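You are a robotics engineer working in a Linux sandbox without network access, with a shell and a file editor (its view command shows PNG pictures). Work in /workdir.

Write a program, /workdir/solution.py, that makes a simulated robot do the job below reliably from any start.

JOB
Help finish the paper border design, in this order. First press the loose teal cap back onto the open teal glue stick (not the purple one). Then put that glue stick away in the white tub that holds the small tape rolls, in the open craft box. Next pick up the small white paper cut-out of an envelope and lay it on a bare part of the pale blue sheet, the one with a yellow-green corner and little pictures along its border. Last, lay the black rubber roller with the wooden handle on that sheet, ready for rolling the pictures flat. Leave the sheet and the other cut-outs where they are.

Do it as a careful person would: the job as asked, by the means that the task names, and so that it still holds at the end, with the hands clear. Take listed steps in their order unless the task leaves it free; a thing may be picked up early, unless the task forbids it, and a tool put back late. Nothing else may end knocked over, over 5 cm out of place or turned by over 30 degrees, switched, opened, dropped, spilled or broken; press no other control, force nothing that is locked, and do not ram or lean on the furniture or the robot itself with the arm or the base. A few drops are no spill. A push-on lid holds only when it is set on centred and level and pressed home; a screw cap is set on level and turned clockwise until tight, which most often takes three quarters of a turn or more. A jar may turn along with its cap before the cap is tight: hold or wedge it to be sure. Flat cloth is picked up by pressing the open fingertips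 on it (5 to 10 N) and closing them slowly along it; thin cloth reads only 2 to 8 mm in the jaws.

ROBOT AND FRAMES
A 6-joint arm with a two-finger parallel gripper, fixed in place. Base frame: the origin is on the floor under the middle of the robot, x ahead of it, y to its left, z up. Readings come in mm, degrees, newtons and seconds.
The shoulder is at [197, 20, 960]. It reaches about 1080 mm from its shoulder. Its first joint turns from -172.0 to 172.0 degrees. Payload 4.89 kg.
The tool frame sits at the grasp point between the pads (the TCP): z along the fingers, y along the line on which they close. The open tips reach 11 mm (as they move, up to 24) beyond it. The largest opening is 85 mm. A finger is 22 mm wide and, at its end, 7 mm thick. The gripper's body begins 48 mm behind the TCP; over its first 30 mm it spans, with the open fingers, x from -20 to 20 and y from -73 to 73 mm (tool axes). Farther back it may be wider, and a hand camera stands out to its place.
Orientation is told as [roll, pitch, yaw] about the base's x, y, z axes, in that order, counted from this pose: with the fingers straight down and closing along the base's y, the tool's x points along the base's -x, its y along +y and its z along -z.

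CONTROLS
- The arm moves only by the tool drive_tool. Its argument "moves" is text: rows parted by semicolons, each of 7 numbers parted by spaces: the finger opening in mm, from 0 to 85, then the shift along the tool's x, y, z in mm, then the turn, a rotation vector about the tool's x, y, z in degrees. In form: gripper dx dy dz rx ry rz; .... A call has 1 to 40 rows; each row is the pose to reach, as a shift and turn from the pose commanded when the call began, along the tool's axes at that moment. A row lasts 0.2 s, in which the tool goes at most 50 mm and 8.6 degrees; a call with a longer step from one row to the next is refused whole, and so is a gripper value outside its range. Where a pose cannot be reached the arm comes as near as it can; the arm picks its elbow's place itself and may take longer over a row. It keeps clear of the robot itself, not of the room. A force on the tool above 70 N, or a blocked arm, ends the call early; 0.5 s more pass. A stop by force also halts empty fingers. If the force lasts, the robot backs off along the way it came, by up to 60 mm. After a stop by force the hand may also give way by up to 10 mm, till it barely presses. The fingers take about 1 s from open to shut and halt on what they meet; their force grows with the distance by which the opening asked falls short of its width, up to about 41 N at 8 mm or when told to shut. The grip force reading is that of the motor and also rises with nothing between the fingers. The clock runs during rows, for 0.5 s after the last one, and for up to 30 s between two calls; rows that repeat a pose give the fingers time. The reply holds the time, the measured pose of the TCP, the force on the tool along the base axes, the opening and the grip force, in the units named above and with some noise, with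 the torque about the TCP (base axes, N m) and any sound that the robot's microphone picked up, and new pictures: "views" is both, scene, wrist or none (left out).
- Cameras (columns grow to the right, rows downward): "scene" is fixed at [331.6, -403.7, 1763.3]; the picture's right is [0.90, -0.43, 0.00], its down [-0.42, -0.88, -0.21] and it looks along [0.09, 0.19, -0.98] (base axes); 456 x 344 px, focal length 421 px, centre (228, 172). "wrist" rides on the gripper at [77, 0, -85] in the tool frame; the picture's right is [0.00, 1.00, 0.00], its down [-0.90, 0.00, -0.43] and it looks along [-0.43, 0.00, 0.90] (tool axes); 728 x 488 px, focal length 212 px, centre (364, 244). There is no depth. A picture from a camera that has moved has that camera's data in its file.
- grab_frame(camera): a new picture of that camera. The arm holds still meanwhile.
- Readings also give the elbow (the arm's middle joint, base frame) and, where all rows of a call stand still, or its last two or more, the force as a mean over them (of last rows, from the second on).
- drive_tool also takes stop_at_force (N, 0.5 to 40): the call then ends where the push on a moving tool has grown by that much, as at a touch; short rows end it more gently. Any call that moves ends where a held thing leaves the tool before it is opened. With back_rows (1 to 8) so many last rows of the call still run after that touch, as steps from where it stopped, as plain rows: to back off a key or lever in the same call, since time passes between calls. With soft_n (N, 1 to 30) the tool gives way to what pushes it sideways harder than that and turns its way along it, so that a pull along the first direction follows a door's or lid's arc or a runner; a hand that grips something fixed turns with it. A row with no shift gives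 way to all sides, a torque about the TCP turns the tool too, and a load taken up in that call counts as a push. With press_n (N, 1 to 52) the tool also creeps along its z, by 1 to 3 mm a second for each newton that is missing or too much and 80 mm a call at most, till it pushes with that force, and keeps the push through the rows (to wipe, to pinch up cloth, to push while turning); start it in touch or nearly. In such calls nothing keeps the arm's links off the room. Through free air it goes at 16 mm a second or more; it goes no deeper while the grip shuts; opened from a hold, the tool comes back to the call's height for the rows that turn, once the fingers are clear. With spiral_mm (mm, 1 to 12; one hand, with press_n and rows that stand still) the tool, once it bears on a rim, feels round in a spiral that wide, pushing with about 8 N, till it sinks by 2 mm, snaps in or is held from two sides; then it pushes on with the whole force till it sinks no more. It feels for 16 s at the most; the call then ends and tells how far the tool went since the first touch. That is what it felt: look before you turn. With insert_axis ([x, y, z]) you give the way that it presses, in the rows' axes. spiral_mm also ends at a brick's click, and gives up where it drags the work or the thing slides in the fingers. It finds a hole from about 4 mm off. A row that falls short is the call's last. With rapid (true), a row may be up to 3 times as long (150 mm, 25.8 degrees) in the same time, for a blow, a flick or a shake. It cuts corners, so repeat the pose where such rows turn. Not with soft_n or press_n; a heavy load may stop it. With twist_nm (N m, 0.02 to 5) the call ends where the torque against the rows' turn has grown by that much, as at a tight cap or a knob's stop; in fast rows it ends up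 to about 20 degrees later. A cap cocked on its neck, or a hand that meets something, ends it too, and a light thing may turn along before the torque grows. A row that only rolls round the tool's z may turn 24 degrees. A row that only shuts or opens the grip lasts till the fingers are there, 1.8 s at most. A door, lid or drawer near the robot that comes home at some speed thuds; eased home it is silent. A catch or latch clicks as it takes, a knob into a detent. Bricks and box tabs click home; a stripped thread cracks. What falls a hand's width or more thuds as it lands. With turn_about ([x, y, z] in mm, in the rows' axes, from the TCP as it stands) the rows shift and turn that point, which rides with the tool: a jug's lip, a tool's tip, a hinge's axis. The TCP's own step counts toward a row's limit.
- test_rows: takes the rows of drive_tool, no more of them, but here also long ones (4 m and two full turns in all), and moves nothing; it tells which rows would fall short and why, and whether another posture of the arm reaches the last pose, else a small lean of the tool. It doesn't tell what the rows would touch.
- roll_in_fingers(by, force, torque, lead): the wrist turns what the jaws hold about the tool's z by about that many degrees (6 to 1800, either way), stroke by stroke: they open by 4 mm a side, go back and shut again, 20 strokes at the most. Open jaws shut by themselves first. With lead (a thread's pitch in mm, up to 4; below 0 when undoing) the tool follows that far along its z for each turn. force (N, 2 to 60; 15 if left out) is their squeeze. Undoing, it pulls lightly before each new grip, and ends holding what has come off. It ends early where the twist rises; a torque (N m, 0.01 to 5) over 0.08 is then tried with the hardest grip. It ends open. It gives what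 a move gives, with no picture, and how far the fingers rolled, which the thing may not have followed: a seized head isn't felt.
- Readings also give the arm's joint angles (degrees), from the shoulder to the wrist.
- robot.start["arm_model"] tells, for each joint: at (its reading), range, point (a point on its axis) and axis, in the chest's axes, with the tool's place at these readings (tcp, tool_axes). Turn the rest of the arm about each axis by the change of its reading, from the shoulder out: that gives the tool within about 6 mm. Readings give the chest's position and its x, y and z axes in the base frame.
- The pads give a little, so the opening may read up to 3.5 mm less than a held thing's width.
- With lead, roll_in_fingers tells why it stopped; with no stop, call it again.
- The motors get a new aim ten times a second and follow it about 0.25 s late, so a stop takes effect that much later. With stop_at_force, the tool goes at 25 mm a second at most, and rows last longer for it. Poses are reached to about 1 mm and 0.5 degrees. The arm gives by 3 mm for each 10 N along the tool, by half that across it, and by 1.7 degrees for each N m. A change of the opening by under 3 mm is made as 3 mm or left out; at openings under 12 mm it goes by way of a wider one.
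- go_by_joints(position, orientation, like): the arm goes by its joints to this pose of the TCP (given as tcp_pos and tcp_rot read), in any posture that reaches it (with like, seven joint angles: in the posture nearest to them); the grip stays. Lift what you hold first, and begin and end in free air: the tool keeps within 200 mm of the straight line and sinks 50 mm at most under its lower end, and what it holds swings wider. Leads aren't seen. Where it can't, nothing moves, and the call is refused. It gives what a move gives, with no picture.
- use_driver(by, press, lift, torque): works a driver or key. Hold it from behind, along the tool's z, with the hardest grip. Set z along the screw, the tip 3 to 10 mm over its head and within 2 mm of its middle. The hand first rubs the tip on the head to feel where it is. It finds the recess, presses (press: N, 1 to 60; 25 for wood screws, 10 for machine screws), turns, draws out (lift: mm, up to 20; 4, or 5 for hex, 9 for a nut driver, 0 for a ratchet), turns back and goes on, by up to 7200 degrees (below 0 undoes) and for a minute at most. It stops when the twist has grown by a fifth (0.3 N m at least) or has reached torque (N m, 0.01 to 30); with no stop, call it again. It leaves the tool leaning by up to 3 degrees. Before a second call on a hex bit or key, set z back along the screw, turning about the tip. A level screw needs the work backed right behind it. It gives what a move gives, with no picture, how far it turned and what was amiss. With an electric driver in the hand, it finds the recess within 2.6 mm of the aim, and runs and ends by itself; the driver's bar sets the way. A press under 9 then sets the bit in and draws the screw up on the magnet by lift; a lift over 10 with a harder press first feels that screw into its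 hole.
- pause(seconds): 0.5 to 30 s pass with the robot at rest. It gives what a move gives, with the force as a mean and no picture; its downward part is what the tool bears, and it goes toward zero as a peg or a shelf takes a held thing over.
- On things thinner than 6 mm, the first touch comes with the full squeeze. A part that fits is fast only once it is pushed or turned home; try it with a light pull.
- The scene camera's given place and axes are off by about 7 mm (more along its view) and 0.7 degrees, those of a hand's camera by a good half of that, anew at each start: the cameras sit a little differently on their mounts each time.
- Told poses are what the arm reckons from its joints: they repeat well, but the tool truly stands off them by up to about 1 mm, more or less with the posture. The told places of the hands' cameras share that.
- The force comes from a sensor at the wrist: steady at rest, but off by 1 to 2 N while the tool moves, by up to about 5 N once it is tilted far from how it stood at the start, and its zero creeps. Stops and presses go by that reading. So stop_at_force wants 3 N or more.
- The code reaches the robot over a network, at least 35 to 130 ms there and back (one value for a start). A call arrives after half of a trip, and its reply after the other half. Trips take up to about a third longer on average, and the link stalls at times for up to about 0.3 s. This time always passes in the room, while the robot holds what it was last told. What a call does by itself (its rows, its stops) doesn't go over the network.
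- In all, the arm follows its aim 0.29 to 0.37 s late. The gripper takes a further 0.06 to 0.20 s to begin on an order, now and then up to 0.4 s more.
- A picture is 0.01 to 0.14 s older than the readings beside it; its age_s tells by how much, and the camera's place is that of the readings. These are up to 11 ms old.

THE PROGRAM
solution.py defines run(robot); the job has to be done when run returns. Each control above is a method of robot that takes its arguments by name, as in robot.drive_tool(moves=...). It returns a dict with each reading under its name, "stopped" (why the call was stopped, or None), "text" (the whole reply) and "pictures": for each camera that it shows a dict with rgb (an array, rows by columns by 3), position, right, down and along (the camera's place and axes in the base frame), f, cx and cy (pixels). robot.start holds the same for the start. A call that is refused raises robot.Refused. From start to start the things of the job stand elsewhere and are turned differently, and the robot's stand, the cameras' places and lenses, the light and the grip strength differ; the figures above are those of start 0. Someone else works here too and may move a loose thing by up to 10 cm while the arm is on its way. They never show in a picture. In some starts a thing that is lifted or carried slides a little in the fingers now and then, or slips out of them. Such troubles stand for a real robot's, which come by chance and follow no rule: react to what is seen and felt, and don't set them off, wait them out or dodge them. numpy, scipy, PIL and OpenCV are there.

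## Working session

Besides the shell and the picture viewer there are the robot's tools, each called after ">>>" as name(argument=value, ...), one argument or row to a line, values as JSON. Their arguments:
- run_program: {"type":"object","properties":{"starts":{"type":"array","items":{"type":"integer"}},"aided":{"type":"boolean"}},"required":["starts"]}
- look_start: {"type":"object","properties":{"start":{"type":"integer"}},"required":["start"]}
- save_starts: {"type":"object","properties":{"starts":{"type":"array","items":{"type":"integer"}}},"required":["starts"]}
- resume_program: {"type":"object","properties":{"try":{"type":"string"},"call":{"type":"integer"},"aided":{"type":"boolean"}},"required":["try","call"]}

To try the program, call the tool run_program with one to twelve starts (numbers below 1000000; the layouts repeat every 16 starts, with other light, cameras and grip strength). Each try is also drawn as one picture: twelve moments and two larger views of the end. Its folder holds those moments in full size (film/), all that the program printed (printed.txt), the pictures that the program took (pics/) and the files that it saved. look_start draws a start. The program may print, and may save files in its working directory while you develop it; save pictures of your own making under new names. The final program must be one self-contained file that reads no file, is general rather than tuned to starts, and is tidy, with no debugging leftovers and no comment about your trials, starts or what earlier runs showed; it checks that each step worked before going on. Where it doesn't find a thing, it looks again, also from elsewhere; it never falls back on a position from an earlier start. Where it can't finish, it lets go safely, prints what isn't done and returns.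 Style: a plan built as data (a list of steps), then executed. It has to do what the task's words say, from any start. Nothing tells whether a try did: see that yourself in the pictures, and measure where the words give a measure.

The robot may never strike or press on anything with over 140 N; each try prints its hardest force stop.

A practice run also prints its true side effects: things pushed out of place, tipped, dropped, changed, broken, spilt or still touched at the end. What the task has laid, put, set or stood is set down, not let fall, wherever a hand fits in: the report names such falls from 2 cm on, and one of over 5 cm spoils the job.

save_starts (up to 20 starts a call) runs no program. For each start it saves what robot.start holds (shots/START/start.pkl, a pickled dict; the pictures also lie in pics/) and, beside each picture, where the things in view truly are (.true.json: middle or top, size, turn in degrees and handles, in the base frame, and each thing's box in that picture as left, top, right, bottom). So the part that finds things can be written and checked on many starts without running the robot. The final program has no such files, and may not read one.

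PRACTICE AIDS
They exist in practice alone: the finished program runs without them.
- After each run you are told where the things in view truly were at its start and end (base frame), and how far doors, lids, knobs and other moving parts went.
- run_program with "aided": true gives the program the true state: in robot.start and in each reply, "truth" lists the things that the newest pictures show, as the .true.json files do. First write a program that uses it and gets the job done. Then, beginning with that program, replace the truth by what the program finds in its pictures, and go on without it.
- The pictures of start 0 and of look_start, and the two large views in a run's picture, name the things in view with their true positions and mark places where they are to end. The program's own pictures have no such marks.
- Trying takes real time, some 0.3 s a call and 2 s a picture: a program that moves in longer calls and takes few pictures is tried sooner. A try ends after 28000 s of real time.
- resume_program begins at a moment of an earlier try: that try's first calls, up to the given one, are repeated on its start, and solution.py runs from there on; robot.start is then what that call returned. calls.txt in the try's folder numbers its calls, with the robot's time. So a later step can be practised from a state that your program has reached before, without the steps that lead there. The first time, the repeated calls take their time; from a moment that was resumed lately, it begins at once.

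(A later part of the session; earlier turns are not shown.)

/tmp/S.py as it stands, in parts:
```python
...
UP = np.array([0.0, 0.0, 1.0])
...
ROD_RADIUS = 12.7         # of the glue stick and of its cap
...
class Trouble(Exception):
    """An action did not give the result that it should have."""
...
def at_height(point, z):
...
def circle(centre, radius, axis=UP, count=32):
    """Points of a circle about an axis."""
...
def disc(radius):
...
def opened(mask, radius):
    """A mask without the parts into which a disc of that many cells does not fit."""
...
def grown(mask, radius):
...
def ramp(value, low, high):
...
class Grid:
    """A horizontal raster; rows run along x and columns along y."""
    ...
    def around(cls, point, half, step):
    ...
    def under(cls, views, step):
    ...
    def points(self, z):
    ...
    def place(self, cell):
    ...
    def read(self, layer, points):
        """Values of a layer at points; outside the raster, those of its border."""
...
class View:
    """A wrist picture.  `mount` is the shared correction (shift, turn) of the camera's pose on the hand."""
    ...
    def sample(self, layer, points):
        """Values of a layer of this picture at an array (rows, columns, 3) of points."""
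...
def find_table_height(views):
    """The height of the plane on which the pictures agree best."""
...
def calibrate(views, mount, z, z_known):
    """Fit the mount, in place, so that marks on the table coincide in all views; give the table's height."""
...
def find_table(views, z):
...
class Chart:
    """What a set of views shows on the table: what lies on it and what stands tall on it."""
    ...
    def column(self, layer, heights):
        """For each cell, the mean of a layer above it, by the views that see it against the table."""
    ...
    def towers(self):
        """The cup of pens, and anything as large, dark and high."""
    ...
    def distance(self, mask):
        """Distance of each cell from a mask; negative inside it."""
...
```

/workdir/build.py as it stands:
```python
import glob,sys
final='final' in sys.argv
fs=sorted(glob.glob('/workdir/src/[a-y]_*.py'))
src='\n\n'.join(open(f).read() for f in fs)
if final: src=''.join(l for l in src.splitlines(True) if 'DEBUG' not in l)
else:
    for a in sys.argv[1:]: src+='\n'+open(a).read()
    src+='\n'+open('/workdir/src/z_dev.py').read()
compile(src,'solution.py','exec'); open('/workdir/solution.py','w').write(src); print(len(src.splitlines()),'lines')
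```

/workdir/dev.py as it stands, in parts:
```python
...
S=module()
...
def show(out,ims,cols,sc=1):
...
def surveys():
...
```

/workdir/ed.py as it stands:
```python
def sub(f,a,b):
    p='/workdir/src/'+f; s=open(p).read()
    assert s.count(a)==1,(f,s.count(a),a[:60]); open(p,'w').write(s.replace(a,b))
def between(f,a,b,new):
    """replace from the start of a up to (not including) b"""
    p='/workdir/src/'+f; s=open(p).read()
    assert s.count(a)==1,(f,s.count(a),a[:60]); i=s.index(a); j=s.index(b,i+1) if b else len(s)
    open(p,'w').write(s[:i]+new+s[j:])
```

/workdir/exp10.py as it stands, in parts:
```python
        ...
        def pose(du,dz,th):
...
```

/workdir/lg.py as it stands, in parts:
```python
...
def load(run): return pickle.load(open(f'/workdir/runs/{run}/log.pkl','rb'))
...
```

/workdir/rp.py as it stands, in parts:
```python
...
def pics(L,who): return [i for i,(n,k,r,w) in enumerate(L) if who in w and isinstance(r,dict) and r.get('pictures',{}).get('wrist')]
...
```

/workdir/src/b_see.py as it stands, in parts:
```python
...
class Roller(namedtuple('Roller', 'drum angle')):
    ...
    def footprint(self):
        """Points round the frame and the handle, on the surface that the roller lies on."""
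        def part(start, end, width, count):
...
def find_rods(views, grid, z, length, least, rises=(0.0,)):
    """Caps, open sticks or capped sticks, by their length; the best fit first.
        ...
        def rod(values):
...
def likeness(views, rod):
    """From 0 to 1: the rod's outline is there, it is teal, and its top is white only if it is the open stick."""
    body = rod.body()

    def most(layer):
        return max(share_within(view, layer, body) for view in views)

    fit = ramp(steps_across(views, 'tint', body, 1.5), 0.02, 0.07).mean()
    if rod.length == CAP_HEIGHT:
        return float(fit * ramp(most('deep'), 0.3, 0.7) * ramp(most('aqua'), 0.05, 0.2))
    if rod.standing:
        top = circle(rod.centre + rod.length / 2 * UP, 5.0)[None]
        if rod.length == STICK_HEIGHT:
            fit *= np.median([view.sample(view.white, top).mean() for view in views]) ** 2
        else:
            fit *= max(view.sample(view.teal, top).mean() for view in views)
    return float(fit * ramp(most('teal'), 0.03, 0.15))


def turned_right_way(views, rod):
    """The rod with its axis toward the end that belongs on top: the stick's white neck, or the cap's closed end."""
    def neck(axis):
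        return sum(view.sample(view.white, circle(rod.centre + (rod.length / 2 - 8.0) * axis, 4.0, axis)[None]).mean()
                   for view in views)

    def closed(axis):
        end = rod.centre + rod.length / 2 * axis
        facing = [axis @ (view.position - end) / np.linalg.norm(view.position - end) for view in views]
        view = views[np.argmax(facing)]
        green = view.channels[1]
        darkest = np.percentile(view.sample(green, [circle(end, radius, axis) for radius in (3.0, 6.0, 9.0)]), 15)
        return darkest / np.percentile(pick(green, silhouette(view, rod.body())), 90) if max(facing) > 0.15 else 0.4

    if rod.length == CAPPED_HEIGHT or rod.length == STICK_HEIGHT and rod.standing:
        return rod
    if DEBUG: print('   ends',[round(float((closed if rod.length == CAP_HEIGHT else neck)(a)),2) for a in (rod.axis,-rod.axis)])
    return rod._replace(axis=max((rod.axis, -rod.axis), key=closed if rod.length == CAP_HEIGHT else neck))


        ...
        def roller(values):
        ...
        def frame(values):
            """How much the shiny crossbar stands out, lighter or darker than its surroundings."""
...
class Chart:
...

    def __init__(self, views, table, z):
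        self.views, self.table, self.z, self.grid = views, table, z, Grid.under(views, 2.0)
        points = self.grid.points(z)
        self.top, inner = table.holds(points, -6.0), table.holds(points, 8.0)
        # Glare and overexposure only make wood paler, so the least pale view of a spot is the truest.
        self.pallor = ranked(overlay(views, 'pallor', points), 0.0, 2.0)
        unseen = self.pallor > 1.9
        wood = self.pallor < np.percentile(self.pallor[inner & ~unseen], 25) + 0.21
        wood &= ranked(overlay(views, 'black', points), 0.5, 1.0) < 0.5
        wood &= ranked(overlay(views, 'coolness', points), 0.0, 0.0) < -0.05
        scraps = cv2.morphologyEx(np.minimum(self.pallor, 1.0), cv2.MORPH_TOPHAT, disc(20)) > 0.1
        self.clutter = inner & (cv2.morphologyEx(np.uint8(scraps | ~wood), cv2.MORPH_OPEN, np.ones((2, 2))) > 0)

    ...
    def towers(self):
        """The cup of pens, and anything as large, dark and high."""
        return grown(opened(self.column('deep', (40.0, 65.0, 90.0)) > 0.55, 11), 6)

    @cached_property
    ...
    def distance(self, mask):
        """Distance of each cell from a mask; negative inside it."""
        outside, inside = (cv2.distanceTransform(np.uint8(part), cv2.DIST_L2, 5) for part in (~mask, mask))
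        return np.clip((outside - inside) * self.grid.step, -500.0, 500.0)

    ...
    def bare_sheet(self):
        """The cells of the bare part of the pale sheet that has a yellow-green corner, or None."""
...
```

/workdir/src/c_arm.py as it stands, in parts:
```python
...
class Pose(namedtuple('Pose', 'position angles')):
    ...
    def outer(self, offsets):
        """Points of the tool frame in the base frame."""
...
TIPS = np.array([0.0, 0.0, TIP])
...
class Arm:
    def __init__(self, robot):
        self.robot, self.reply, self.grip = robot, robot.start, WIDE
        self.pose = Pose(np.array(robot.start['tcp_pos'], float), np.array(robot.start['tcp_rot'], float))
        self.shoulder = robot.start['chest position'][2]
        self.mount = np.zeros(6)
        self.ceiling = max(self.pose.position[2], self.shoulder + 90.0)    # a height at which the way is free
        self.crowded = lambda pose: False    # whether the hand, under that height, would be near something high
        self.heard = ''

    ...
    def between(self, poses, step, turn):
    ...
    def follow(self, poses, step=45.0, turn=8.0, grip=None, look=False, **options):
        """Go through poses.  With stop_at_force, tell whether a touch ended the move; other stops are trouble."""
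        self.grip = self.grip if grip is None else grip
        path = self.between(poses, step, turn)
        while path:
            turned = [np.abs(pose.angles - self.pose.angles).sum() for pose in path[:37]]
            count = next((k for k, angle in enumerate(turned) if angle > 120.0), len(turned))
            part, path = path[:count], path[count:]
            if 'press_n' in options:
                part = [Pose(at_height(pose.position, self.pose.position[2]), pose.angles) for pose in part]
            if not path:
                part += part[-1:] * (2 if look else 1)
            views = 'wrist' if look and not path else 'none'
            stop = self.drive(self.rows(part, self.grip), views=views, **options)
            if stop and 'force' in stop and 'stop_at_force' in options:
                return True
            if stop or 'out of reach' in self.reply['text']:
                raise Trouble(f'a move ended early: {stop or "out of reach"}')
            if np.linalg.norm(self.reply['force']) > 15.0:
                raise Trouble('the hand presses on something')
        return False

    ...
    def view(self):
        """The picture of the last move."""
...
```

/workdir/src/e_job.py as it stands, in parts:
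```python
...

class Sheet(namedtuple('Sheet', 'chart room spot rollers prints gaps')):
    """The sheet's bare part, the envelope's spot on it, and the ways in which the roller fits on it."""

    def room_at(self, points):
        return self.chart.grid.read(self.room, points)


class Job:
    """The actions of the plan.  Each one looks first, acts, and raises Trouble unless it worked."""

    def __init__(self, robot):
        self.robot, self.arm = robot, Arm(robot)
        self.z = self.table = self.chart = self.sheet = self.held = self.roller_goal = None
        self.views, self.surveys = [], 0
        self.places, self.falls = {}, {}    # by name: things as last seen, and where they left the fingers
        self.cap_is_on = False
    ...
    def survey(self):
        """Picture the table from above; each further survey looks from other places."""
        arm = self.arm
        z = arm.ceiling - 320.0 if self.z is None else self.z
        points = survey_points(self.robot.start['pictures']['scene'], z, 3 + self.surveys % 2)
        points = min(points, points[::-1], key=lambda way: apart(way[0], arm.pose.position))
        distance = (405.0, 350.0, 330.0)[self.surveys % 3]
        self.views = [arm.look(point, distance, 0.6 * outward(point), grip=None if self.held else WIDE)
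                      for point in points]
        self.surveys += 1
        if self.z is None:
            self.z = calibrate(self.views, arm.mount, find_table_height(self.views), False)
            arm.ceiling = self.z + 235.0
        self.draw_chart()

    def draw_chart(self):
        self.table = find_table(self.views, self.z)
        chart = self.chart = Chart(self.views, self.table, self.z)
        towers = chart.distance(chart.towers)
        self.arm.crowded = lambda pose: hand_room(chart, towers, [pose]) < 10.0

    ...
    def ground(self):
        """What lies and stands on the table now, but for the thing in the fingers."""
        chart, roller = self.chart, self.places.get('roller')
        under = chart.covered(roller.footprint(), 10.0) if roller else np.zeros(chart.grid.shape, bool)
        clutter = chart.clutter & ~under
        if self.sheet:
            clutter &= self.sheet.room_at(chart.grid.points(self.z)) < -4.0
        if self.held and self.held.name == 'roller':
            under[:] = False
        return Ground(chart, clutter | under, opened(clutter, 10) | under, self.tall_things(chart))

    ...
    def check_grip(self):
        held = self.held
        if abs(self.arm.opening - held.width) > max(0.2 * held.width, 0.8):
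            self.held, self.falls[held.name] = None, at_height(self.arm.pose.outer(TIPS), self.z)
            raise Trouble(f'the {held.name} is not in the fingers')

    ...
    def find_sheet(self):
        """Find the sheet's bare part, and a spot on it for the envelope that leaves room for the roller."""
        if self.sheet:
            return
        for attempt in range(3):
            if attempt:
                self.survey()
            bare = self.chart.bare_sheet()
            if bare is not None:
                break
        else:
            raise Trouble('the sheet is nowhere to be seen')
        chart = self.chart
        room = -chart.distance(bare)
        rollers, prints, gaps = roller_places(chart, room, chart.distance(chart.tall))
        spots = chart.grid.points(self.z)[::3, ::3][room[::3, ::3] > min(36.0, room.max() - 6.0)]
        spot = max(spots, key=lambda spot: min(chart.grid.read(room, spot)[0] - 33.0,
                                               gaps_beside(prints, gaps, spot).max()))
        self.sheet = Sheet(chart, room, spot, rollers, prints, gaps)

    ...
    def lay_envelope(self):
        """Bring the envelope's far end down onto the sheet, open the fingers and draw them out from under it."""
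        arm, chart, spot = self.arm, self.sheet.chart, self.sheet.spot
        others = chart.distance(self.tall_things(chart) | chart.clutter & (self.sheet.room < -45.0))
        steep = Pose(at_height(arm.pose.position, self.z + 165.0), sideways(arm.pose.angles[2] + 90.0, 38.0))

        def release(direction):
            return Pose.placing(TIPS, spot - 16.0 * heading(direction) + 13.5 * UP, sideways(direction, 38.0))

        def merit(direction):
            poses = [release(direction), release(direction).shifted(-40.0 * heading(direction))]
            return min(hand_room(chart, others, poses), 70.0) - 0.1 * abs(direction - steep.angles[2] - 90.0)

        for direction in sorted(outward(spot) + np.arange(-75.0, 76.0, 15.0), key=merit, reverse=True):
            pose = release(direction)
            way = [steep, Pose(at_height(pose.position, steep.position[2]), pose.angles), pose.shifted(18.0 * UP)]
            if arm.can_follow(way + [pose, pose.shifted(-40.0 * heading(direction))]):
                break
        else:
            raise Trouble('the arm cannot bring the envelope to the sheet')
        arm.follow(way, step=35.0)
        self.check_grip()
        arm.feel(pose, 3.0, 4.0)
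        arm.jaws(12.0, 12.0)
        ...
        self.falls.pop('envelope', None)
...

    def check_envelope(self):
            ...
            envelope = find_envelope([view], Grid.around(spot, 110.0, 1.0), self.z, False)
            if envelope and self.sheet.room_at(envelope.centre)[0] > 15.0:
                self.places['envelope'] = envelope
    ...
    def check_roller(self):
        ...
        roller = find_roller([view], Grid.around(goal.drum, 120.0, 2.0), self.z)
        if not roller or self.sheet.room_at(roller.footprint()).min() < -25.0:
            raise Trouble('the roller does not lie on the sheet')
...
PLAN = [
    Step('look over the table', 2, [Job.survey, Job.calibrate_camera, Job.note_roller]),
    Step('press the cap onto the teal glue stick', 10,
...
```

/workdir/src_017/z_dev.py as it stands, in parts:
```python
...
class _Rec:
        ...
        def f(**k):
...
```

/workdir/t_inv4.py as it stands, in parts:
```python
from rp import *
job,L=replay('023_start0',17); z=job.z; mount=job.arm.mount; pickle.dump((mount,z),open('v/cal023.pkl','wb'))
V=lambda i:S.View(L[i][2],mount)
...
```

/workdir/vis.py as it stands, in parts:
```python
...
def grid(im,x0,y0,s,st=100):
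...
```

View /workdir/v/a.png

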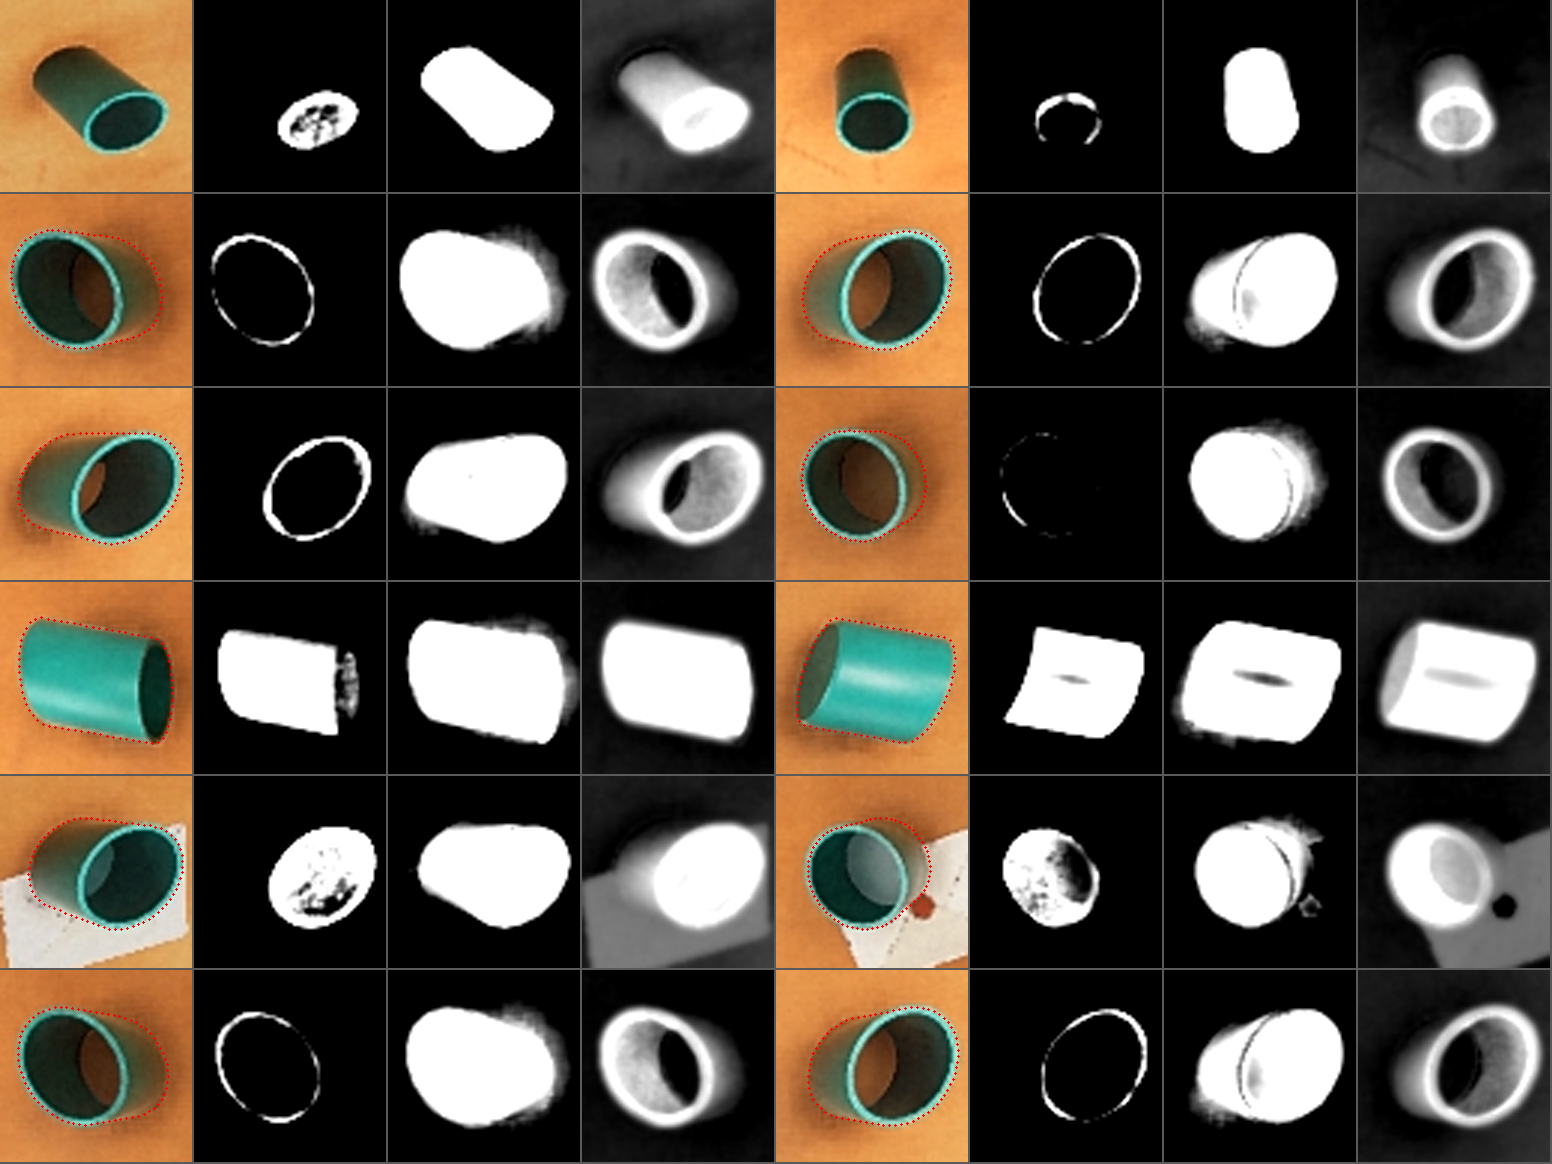

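```bash
cd /workdir && cat > t_tow.py <<'E'
from rp import *
L=lg.load('023_start0'); mount,z=pickle.load(open('v/cal023.pkl','rb'))
P=pics(L,'survey'); groups=[]
for i in P:
    if groups and i-groups[-1][-1]==1: groups[-1].append(i)
    else: groups.append([i])
def rep(name,vs,z):
    t=S.find_table(vs,z); c=S.Chart(vs,t,z); col=c.column('deep',(40.,65.,90.))
    op=cv2.morphologyEx(col,cv2.MORPH_OPEN,S.disc(11))
    pur=c.column('purple',(20.,40.,60.,80.))
    print(name,len(vs),'tower level',round(float(op.max()),2),c.towers.sum(),c.grid.place(np.unravel_index(op.argmax(),op.shape)).round(),'next',round(float((op*(c.distance(op>.9*op.max())>120)).max()),2),'purple',round(float(pur.max()),2),(c.tall&~c.towers).sum())
    return col
ims=[]
for g in groups[:8]:
    gs=[g] if len(g)<=8 else [g[:8],g[8:]]
    for g in gs: ims.append(rep(g[0],[S.View(L[i][2],mount) for i in g],z))
for run,d in surveys(): ims.append(rep(run,d['views'],d['z']))
show('v/a.png',ims,7,.4)
E
python3 t_tow.py
```

```text
1 6 tower level 0.76 2317 [703.   2.] next 0.33 purple 0.8 346
29 8 tower level 0.62 1731 [693.  24.] next 0.38 purple 0.83 429
41 6 tower level 0.44 0 [725.  51.] next 0.33 purple 0.79 289
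56 8 tower level 0.72 2739 [701.  39.] next 0.43 purple 0.84 387
66 6 tower level 0.55 0 [717.  -3.] next 0.41 purple 0.76 277
81 8 tower level 0.48 0 [722.  -0.] next 0.36 purple 0.87 442
93 6 tower level 0.69 2244 [704.  -4.] next 0.36 purple 0.82 309
106 8 tower level 0.62 1733 [691.  21.] next 0.41 purple 0.85 418
017_start1 9 tower level 0.68 2354 [650. -45.] next 0.43 purple 0.92 358
017_start2 9 tower level 0.72 2394 [750. -97.] next 0.31 purple 0.71 202
017_start3 9 tower level 0.67 2331 [755.  -8.] next 0.27 purple 0.89 334
017_start4 9 tower level 0.63 2621 [761. -53.] next 0.39 purple 0.96 362
017_start5 9 tower level 0.81 2189 [640.  18.] next 0.45 purple 0.86 351
017_start6 9 tower level 0.77 2385 [749. -44.] next 0.35 purple 0.97 336
017_start7 9 tower level 0.7 2163 [699. -44.] next 0.44 purple 0.95 368
017_start8 9 tower level 0.73 2348 [698. -43.] next 0.28 purple 0.69 248
016_start0 9 tower level 0.74 2326 [703.   2.] next 0.38 purple 0.82 279
016_start2 9 tower level 0.71 2389 [749. -95.] next 0.32 purple 0.7 199
019_start6 9 tower level 0.76 2381 [751. -46.] next 0.35 purple 0.97 340
```

View /workdir/v/a.png

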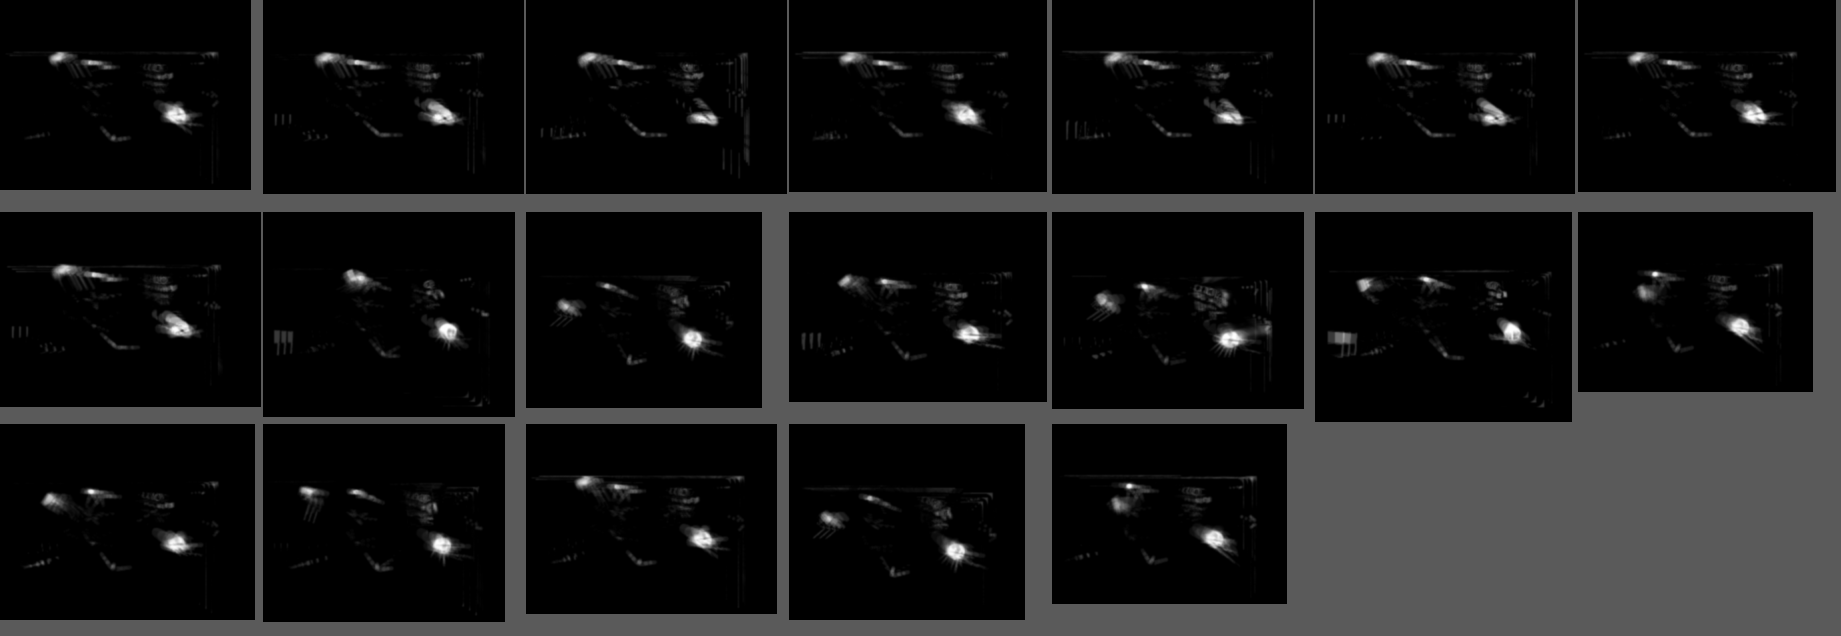

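```bash
cd /workdir && cat > e1.py <<'E'
from ed import *
sub('b_see.py','''        return grown(opened(self.column('deep', (40.0, 65.0, 90.0)) > 0.55, 11), 6)
''','''        core = cv2.morphologyEx(self.column('deep', (40.0, 65.0, 90.0)), cv2.MORPH_OPEN, disc(11))
        return grown(core > np.clip(0.85 * core.max(), 0.3, 0.55), 6)
''')
sub('b_see.py',"np.clip((outside - inside) * self.grid.step, -500.0, 500.0)","np.clip(outside - inside, -250.0, 250.0) * self.grid.step")
sub('b_see.py','''        return float(fit * ramp(most('deep'), 0.3, 0.7) * ramp(most('aqua'), 0.05, 0.2))
''','''        colour = max(ramp(most('aqua'), 0.05, 0.2), rod.standing * hollowness(views, rod), 0.3)
        return float(fit * ramp(most('deep'), 0.3, 0.7) * colour)
''')
sub('b_see.py','''def turned_right_way(''','''def hollowness(views, cap):
    """From 0 to 1: the top of a standing cap shows a teal rim round a darker inside."""
    inside, rim = (circle(cap.centre + cap.length / 2 * UP, radius)[None] for radius in (6.0, ROD_RADIUS - 0.6))
    return max(ramp(np.median(view.sample(view.light, rim)) - np.median(view.sample(view.light, inside)), 0.15, 0.45)
               * ramp(np.median(view.sample(view.coolness, rim)), 0.0, 0.08) for view in views)


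def turned_right_way(''')
between('e_job.py','''        self.surveys += 1
''','    def draw_chart','''        self.surveys += 1

    def find_table(self):
        self.z = calibrate(self.views, self.arm.mount, find_table_height(self.views), False)
        self.arm.ceiling = self.z + 235.0
        self.draw_chart()

''')
sub('e_job.py',"[Job.survey, Job.calibrate_camera, Job.note_roller]","[Job.survey, Job.find_table, Job.calibrate_camera, Job.note_roller]")
between('e_job.py','class Sheet(','class Job:','''# The room to the rim of the sheet's bare part, the envelope's spot on it, and the ways in which the roller fits on it.
Sheet = namedtuple('Sheet', 'room spot rollers prints gaps')


''')
sub('e_job.py',"clutter &= self.sheet.room_at(chart.grid.points(self.z)) < -4.0","clutter &= self.sheet.room < -4.0")
between('e_job.py','''        for attempt in range(3):
            if attempt:
                self.survey()
            bare =''','''        rollers, prints, gaps = roller_places''','''        chart = seen = self.chart
        for attempt in range(3):
            if attempt:
                self.survey()
                seen = Chart(self.views, self.table, self.z, chart.grid)
            bare = seen.bare_sheet()
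            if bare is not None:
                break
        else:
            raise Trouble('the sheet is nowhere to be seen')
        room = -chart.distance(bare)
''')
sub('e_job.py',"Sheet(chart, room, spot,","Sheet(room, spot,")
sub('e_job.py',"arm, chart, spot = self.arm, self.sheet.chart, self.sheet.spot","arm, chart, spot = self.arm, self.chart, self.sheet.spot")
sub('e_job.py',"self.sheet.room_at(envelope.centre)[0] > 15.0","self.chart.grid.read(self.sheet.room, envelope.centre)[0] > 15.0")
sub('e_job.py',"self.sheet.room_at(roller.footprint()).min()","self.chart.grid.read(self.sheet.room, roller.footprint()).min()")
sub('b_see.py','''    def __init__(self, views, table, z):
        self.views, self.table, self.z, self.grid = views, table, z, Grid.under(views, 2.0)''','''    def __init__(self, views, table, z, grid=None):
        self.views, self.table, self.z, self.grid = views, table, z, grid or Grid.under(views, 2.0)''')
sub('c_arm.py','''        self.shoulder = robot''','''        self.earlier = self.pose    # where the hand was a moment before the last move ended
        self.shoulder = robot''')
sub('c_arm.py','''            if stop and 'force' in stop and''','''            reached = np.argmin([np.linalg.norm(pose.position - self.pose.position) for pose in part])
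            self.earlier = part[max(reached - 3, 0)]
            if stop and 'force' in stop and''')
sub('e_job.py',"None, at_height(self.arm.pose.outer(TIPS), self.z)","None, at_height(self.arm.earlier.outer(TIPS), self.z)")
E
python3 e1.py; grep -n "room_at\|sheet.chart" src/*.py; sed -i 's/^show(.*$//' t_inv4.py; python3 t_inv4.py; python3 - <<'E'
from rp import *
S.DEBUG=True
L=lg.load('023_start0'); mount,z=pickle.load(open('v/cal023.pkl','rb'))
for g in (range(29,37),range(41,47),range(171,179)):
    vs=[S.View(L[i][2],mount) for i in g]; S.find_rods(vs,S.Grid.under(vs,2.),z,28.,0.15,(0.,35.))
for a in (37,137,160,169):
    vs=[S.View(L[i][2],mount) for i in (a,a+1)]; S.DEBUG=False; r=S.find_rods(vs,S.Grid.around((vs[0].position+vs[1].position)/2,170.,2.),z,28.,0.5,(0.,14.,35.))[0]; S.DEBUG=True; print(S.turned_right_way(vs,r).axis)
L=lg.load('022_start1'); mount,z=pickle.load(open('v/cal022.pkl','rb'))
for a,p in ((36,(769,-368)),(49,(781,-375)),(61,(435,-405)),(63,(520,-110))):
    vs=[S.View(L[i][2],mount) for i in (a,a+1)]; S.find_rods(vs,S.Grid.around(np.array(p,float),170.,2.),z,28.,0.35,(0.,14.,35.))
E
```

```text
Done: look over the table.
27
[]
37
[(1.52, 0.88, [825.0, -298.0, 764.0], [0.0, 0.0, 1.0]), (1.51, 0.88, [825.0, -298.0, 764.0], [0.0, 0.0, 1.0]), (0.26, 0.17, [825.0, -298.0, 762.0], [0.33, 0.94, 0.0]), (0.21, 0.16, [826.0, -301.0, 774.0], [-0.25, 0.94, 0.24])]
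    [[0.07, 0.07], [0.99, 0.96]] 0.88002247
124
[(1.58, 0.91, [825.0, -298.0, 764.0], [0.0, 0.0, 1.0]), (0.44, 0.3, [826.0, -298.0, 762.0], [0.41, 0.91, 0.0]), (0.41, 0.29, [824.0, -304.0, 774.0], [0.11, 0.95, 0.31]), (0.16, 0.14, [832.0, -285.0, 762.0], [0.49, 0.87, 0.0])]
    [[0.13, 0.01], [0.99, 0.99]] 0.90514374
137
[(1.95, 1.0, [826.0, -297.0, 762.0], [0.51, 0.86, 0.0]), (1.15, 0.71, [826.0, -297.0, 764.0], [0.0, 0.0, 1.0]), (0.24, 0.21, [835.0, -279.0, 800.0], [0.5, 0.76, 0.41])]
    [[0.84, 0.89], [1.0, 0.99]] 1.0
160
[(1.16, 0.77, [700.0, -307.0, 764.0], [0.0, 0.0, 1.0]), (1.16, 0.77, [700.0, -307.0, 764.0], [0.0, 0.0, 1.0]), (0.9, 0.65, [702.0, -308.0, 775.0], [-0.96, 0.26, -0.12]), (0.79, 0.58, [701.0, -307.0, 762.0], [0.45, 0.9, 0.0])]
    [[0.64, 0.56], [0.98, 0.95]] 0.7660269
169
[(1.54, 0.89, [763.0, -354.0, 764.0], [0.0, 0.0, 1.0]), (1.54, 0.89, [763.0, -354.0, 764.0], [0.0, 0.0, 1.0]), (0.27, 0.19, [763.0, -353.0, 765.0], [0.42, 0.86, 0.3]), (0.27, 0.18, [763.0, -354.0, 762.0], [0.44, 0.9, 0.0])]
    [[0.05, 0.06], [1.0, 0.96]] 0.88971585
[(1.3, 0.81, [826.0, -298.0, 764.0], [0.0, 0.0, 1.0]), (0.88, 0.59, [827.0, -299.0, 762.0], [0.3, 0.95, 0.0]), (0.48, 0.39, [802.0, -323.0, 796.0], [0.57, 0.68, -0.46]), (0.29, 0.2, [485.0, -357.0, 764.0], [0.0, 0.0, 1.0])]
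[(1.37, 0.83, [826.0, -299.0, 764.0], [0.0, 0.0, 1.0]), (1.37, 0.83, [826.0, -299.0, 764.0], [0.0, 0.0, 1.0]), (0.94, 0.65, [828.0, -299.0, 762.0], [0.25, 0.97, 0.0]), (0.93, 0.64, [827.0, -300.0, 762.0], [0.21, 0.98, 0.0])]
[(1.28, 0.79, [763.0, -354.0, 764.0], [0.0, 0.0, 1.0]), (0.32, 0.21, [486.0, -358.0, 764.0], [0.0, 0.0, 1.0]), (0.3, 0.2, [764.0, -355.0, 762.0], [0.3, 0.95, 0.0]), (0.29, 0.2, [486.0, -360.0, 762.0], [0.08, 1.0, 0.0])]
   ends [0.27, 0.4]
[-0. -0. -1.]
   ends [0.2, 0.41]
[-0.5042584  -0.86355282 -0.        ]
   ends [0.3, 0.4]
[-0. -0. -1.]
   ends [0.27, 0.4]
[-0. -0. -1.]
[(1.89, 1.0, [770.0, -367.0, 762.0], [0.58, 0.81, 0.0]), (1.81, 1.0, [770.0, -367.0, 763.0], [0.59, 0.81, -0.01]), (1.81, 1.0, [770.0, -367.0, 763.0], [0.59, 0.81, -0.01]), (1.42, 0.85, [769.0, -367.0, 763.0], [0.0, 0.0, 1.0])]
[(1.59, 0.93, [770.0, -367.0, 763.0], [0.0, 0.0, 1.0]), (1.59, 0.93, [770.0, -367.0, 763.0], [0.0, 0.0, 1.0]), (1.0, 0.69, [771.0, -366.0, 763.0], [0.44, 0.87, 0.23]), (0.96, 0.65, [770.0, -367.0, 762.0], [0.47, 0.89, 0.0])]
[(0.75, 0.55, [436.0, -405.0, 767.0], [0.0, 0.0, 1.0]), (0.74, 0.52, [436.0, -405.0, 763.0], [0.0, 0.0, 1.0]), (0.38, 0.31, [437.0, -405.0, 775.0], [0.95, 0.29, -0.05]), (0.34, 0.27, [435.0, -404.0, 762.0], [-0.31, 0.95, 0.0])]
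[(0.19, 0.15, [490.0, -102.0, 762.0], [1.0, 0.09, 0.0]), (0.14, 0.12, [488.0, -103.0, 770.0], [-0.06, 0.93, 0.36]), (0.13, 0.11, [488.0, -100.0, 763.0], [0.0, 0.0, 1.0]), (0.06, 0.06, [491.0, -91.0, 792.0], [0.0, 0.0, 1.0])]
```

```bash
cd /workdir && sed -i 's/if max(facing) > 0.15 else 0.4$/if max(facing) > 0.15 else 0.55/' src/b_see.py && cat > dev_drop.py <<'E'
# forced drops: open the fingers for a moment while something is carried
import inspect as _i
BUDGET={'cap':2,'glue stick':2,'roller':2}; RATE={'cap':1/28,'glue stick':1/14,'roller':1/24}
class _Drop:
    def __init__(s,r):
        s.r=r; s.start=r.start; s.Refused=r.Refused; s.left=dict(BUDGET)
        s.rng=np.random.default_rng(int(abs(r.start['pictures']['scene']['position'][0])*1000)+SEED)
    def __getattr__(s,n): return getattr(s.r,n)
    def drive_tool(s,**k):
        st=_i.stack(0); job=next((f.frame.f_locals['self'] for f in st if isinstance(f.frame.f_locals.get('self'),Job)),None)
        fs=[f.function for f in st]; rows=k['moves'].split('; ')
        if job and job.held and s.left.get(job.held.name) and 'follow' in fs and 'stop_at_force' not in k and 'let_go' not in fs:
            n=int(s.rng.geometric(RATE[job.held.name]))
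            if 1<n<len(rows):
                s.left[job.held.name]-=1
                rows=(rows+rows[-1:]*5)[:min(n+4,40)]
                for j in range(n-1,len(rows)): rows[j]='42 '+rows[j].split(' ',1)[1]
                r=s.r.drive_tool(moves='; '.join(rows),views='none'); print('DROP',job.held.name,[f for f in fs[2:6]],np.round(r['tcp_pos']),'call',len(s.r.log))
                s.r.drive_tool(moves='42 0 0 0 0 0 0; 42 0 0 0 0 0 0; 42 0 0 0 0 0 0',views='none')
                r=dict(s.r.drive_tool(moves='42 0 0 -5 0 0 0',views='none')); r['stopped']='the held thing left the tool'; r['opening']=10.0
                return r
        return s.r.drive_tool(**k)
SEED=1
_real=run
def DEV_RUN(robot): _real(_Drop(robot))
E
python3 build.py dev_drop.py
```

```text
2054 lines
```

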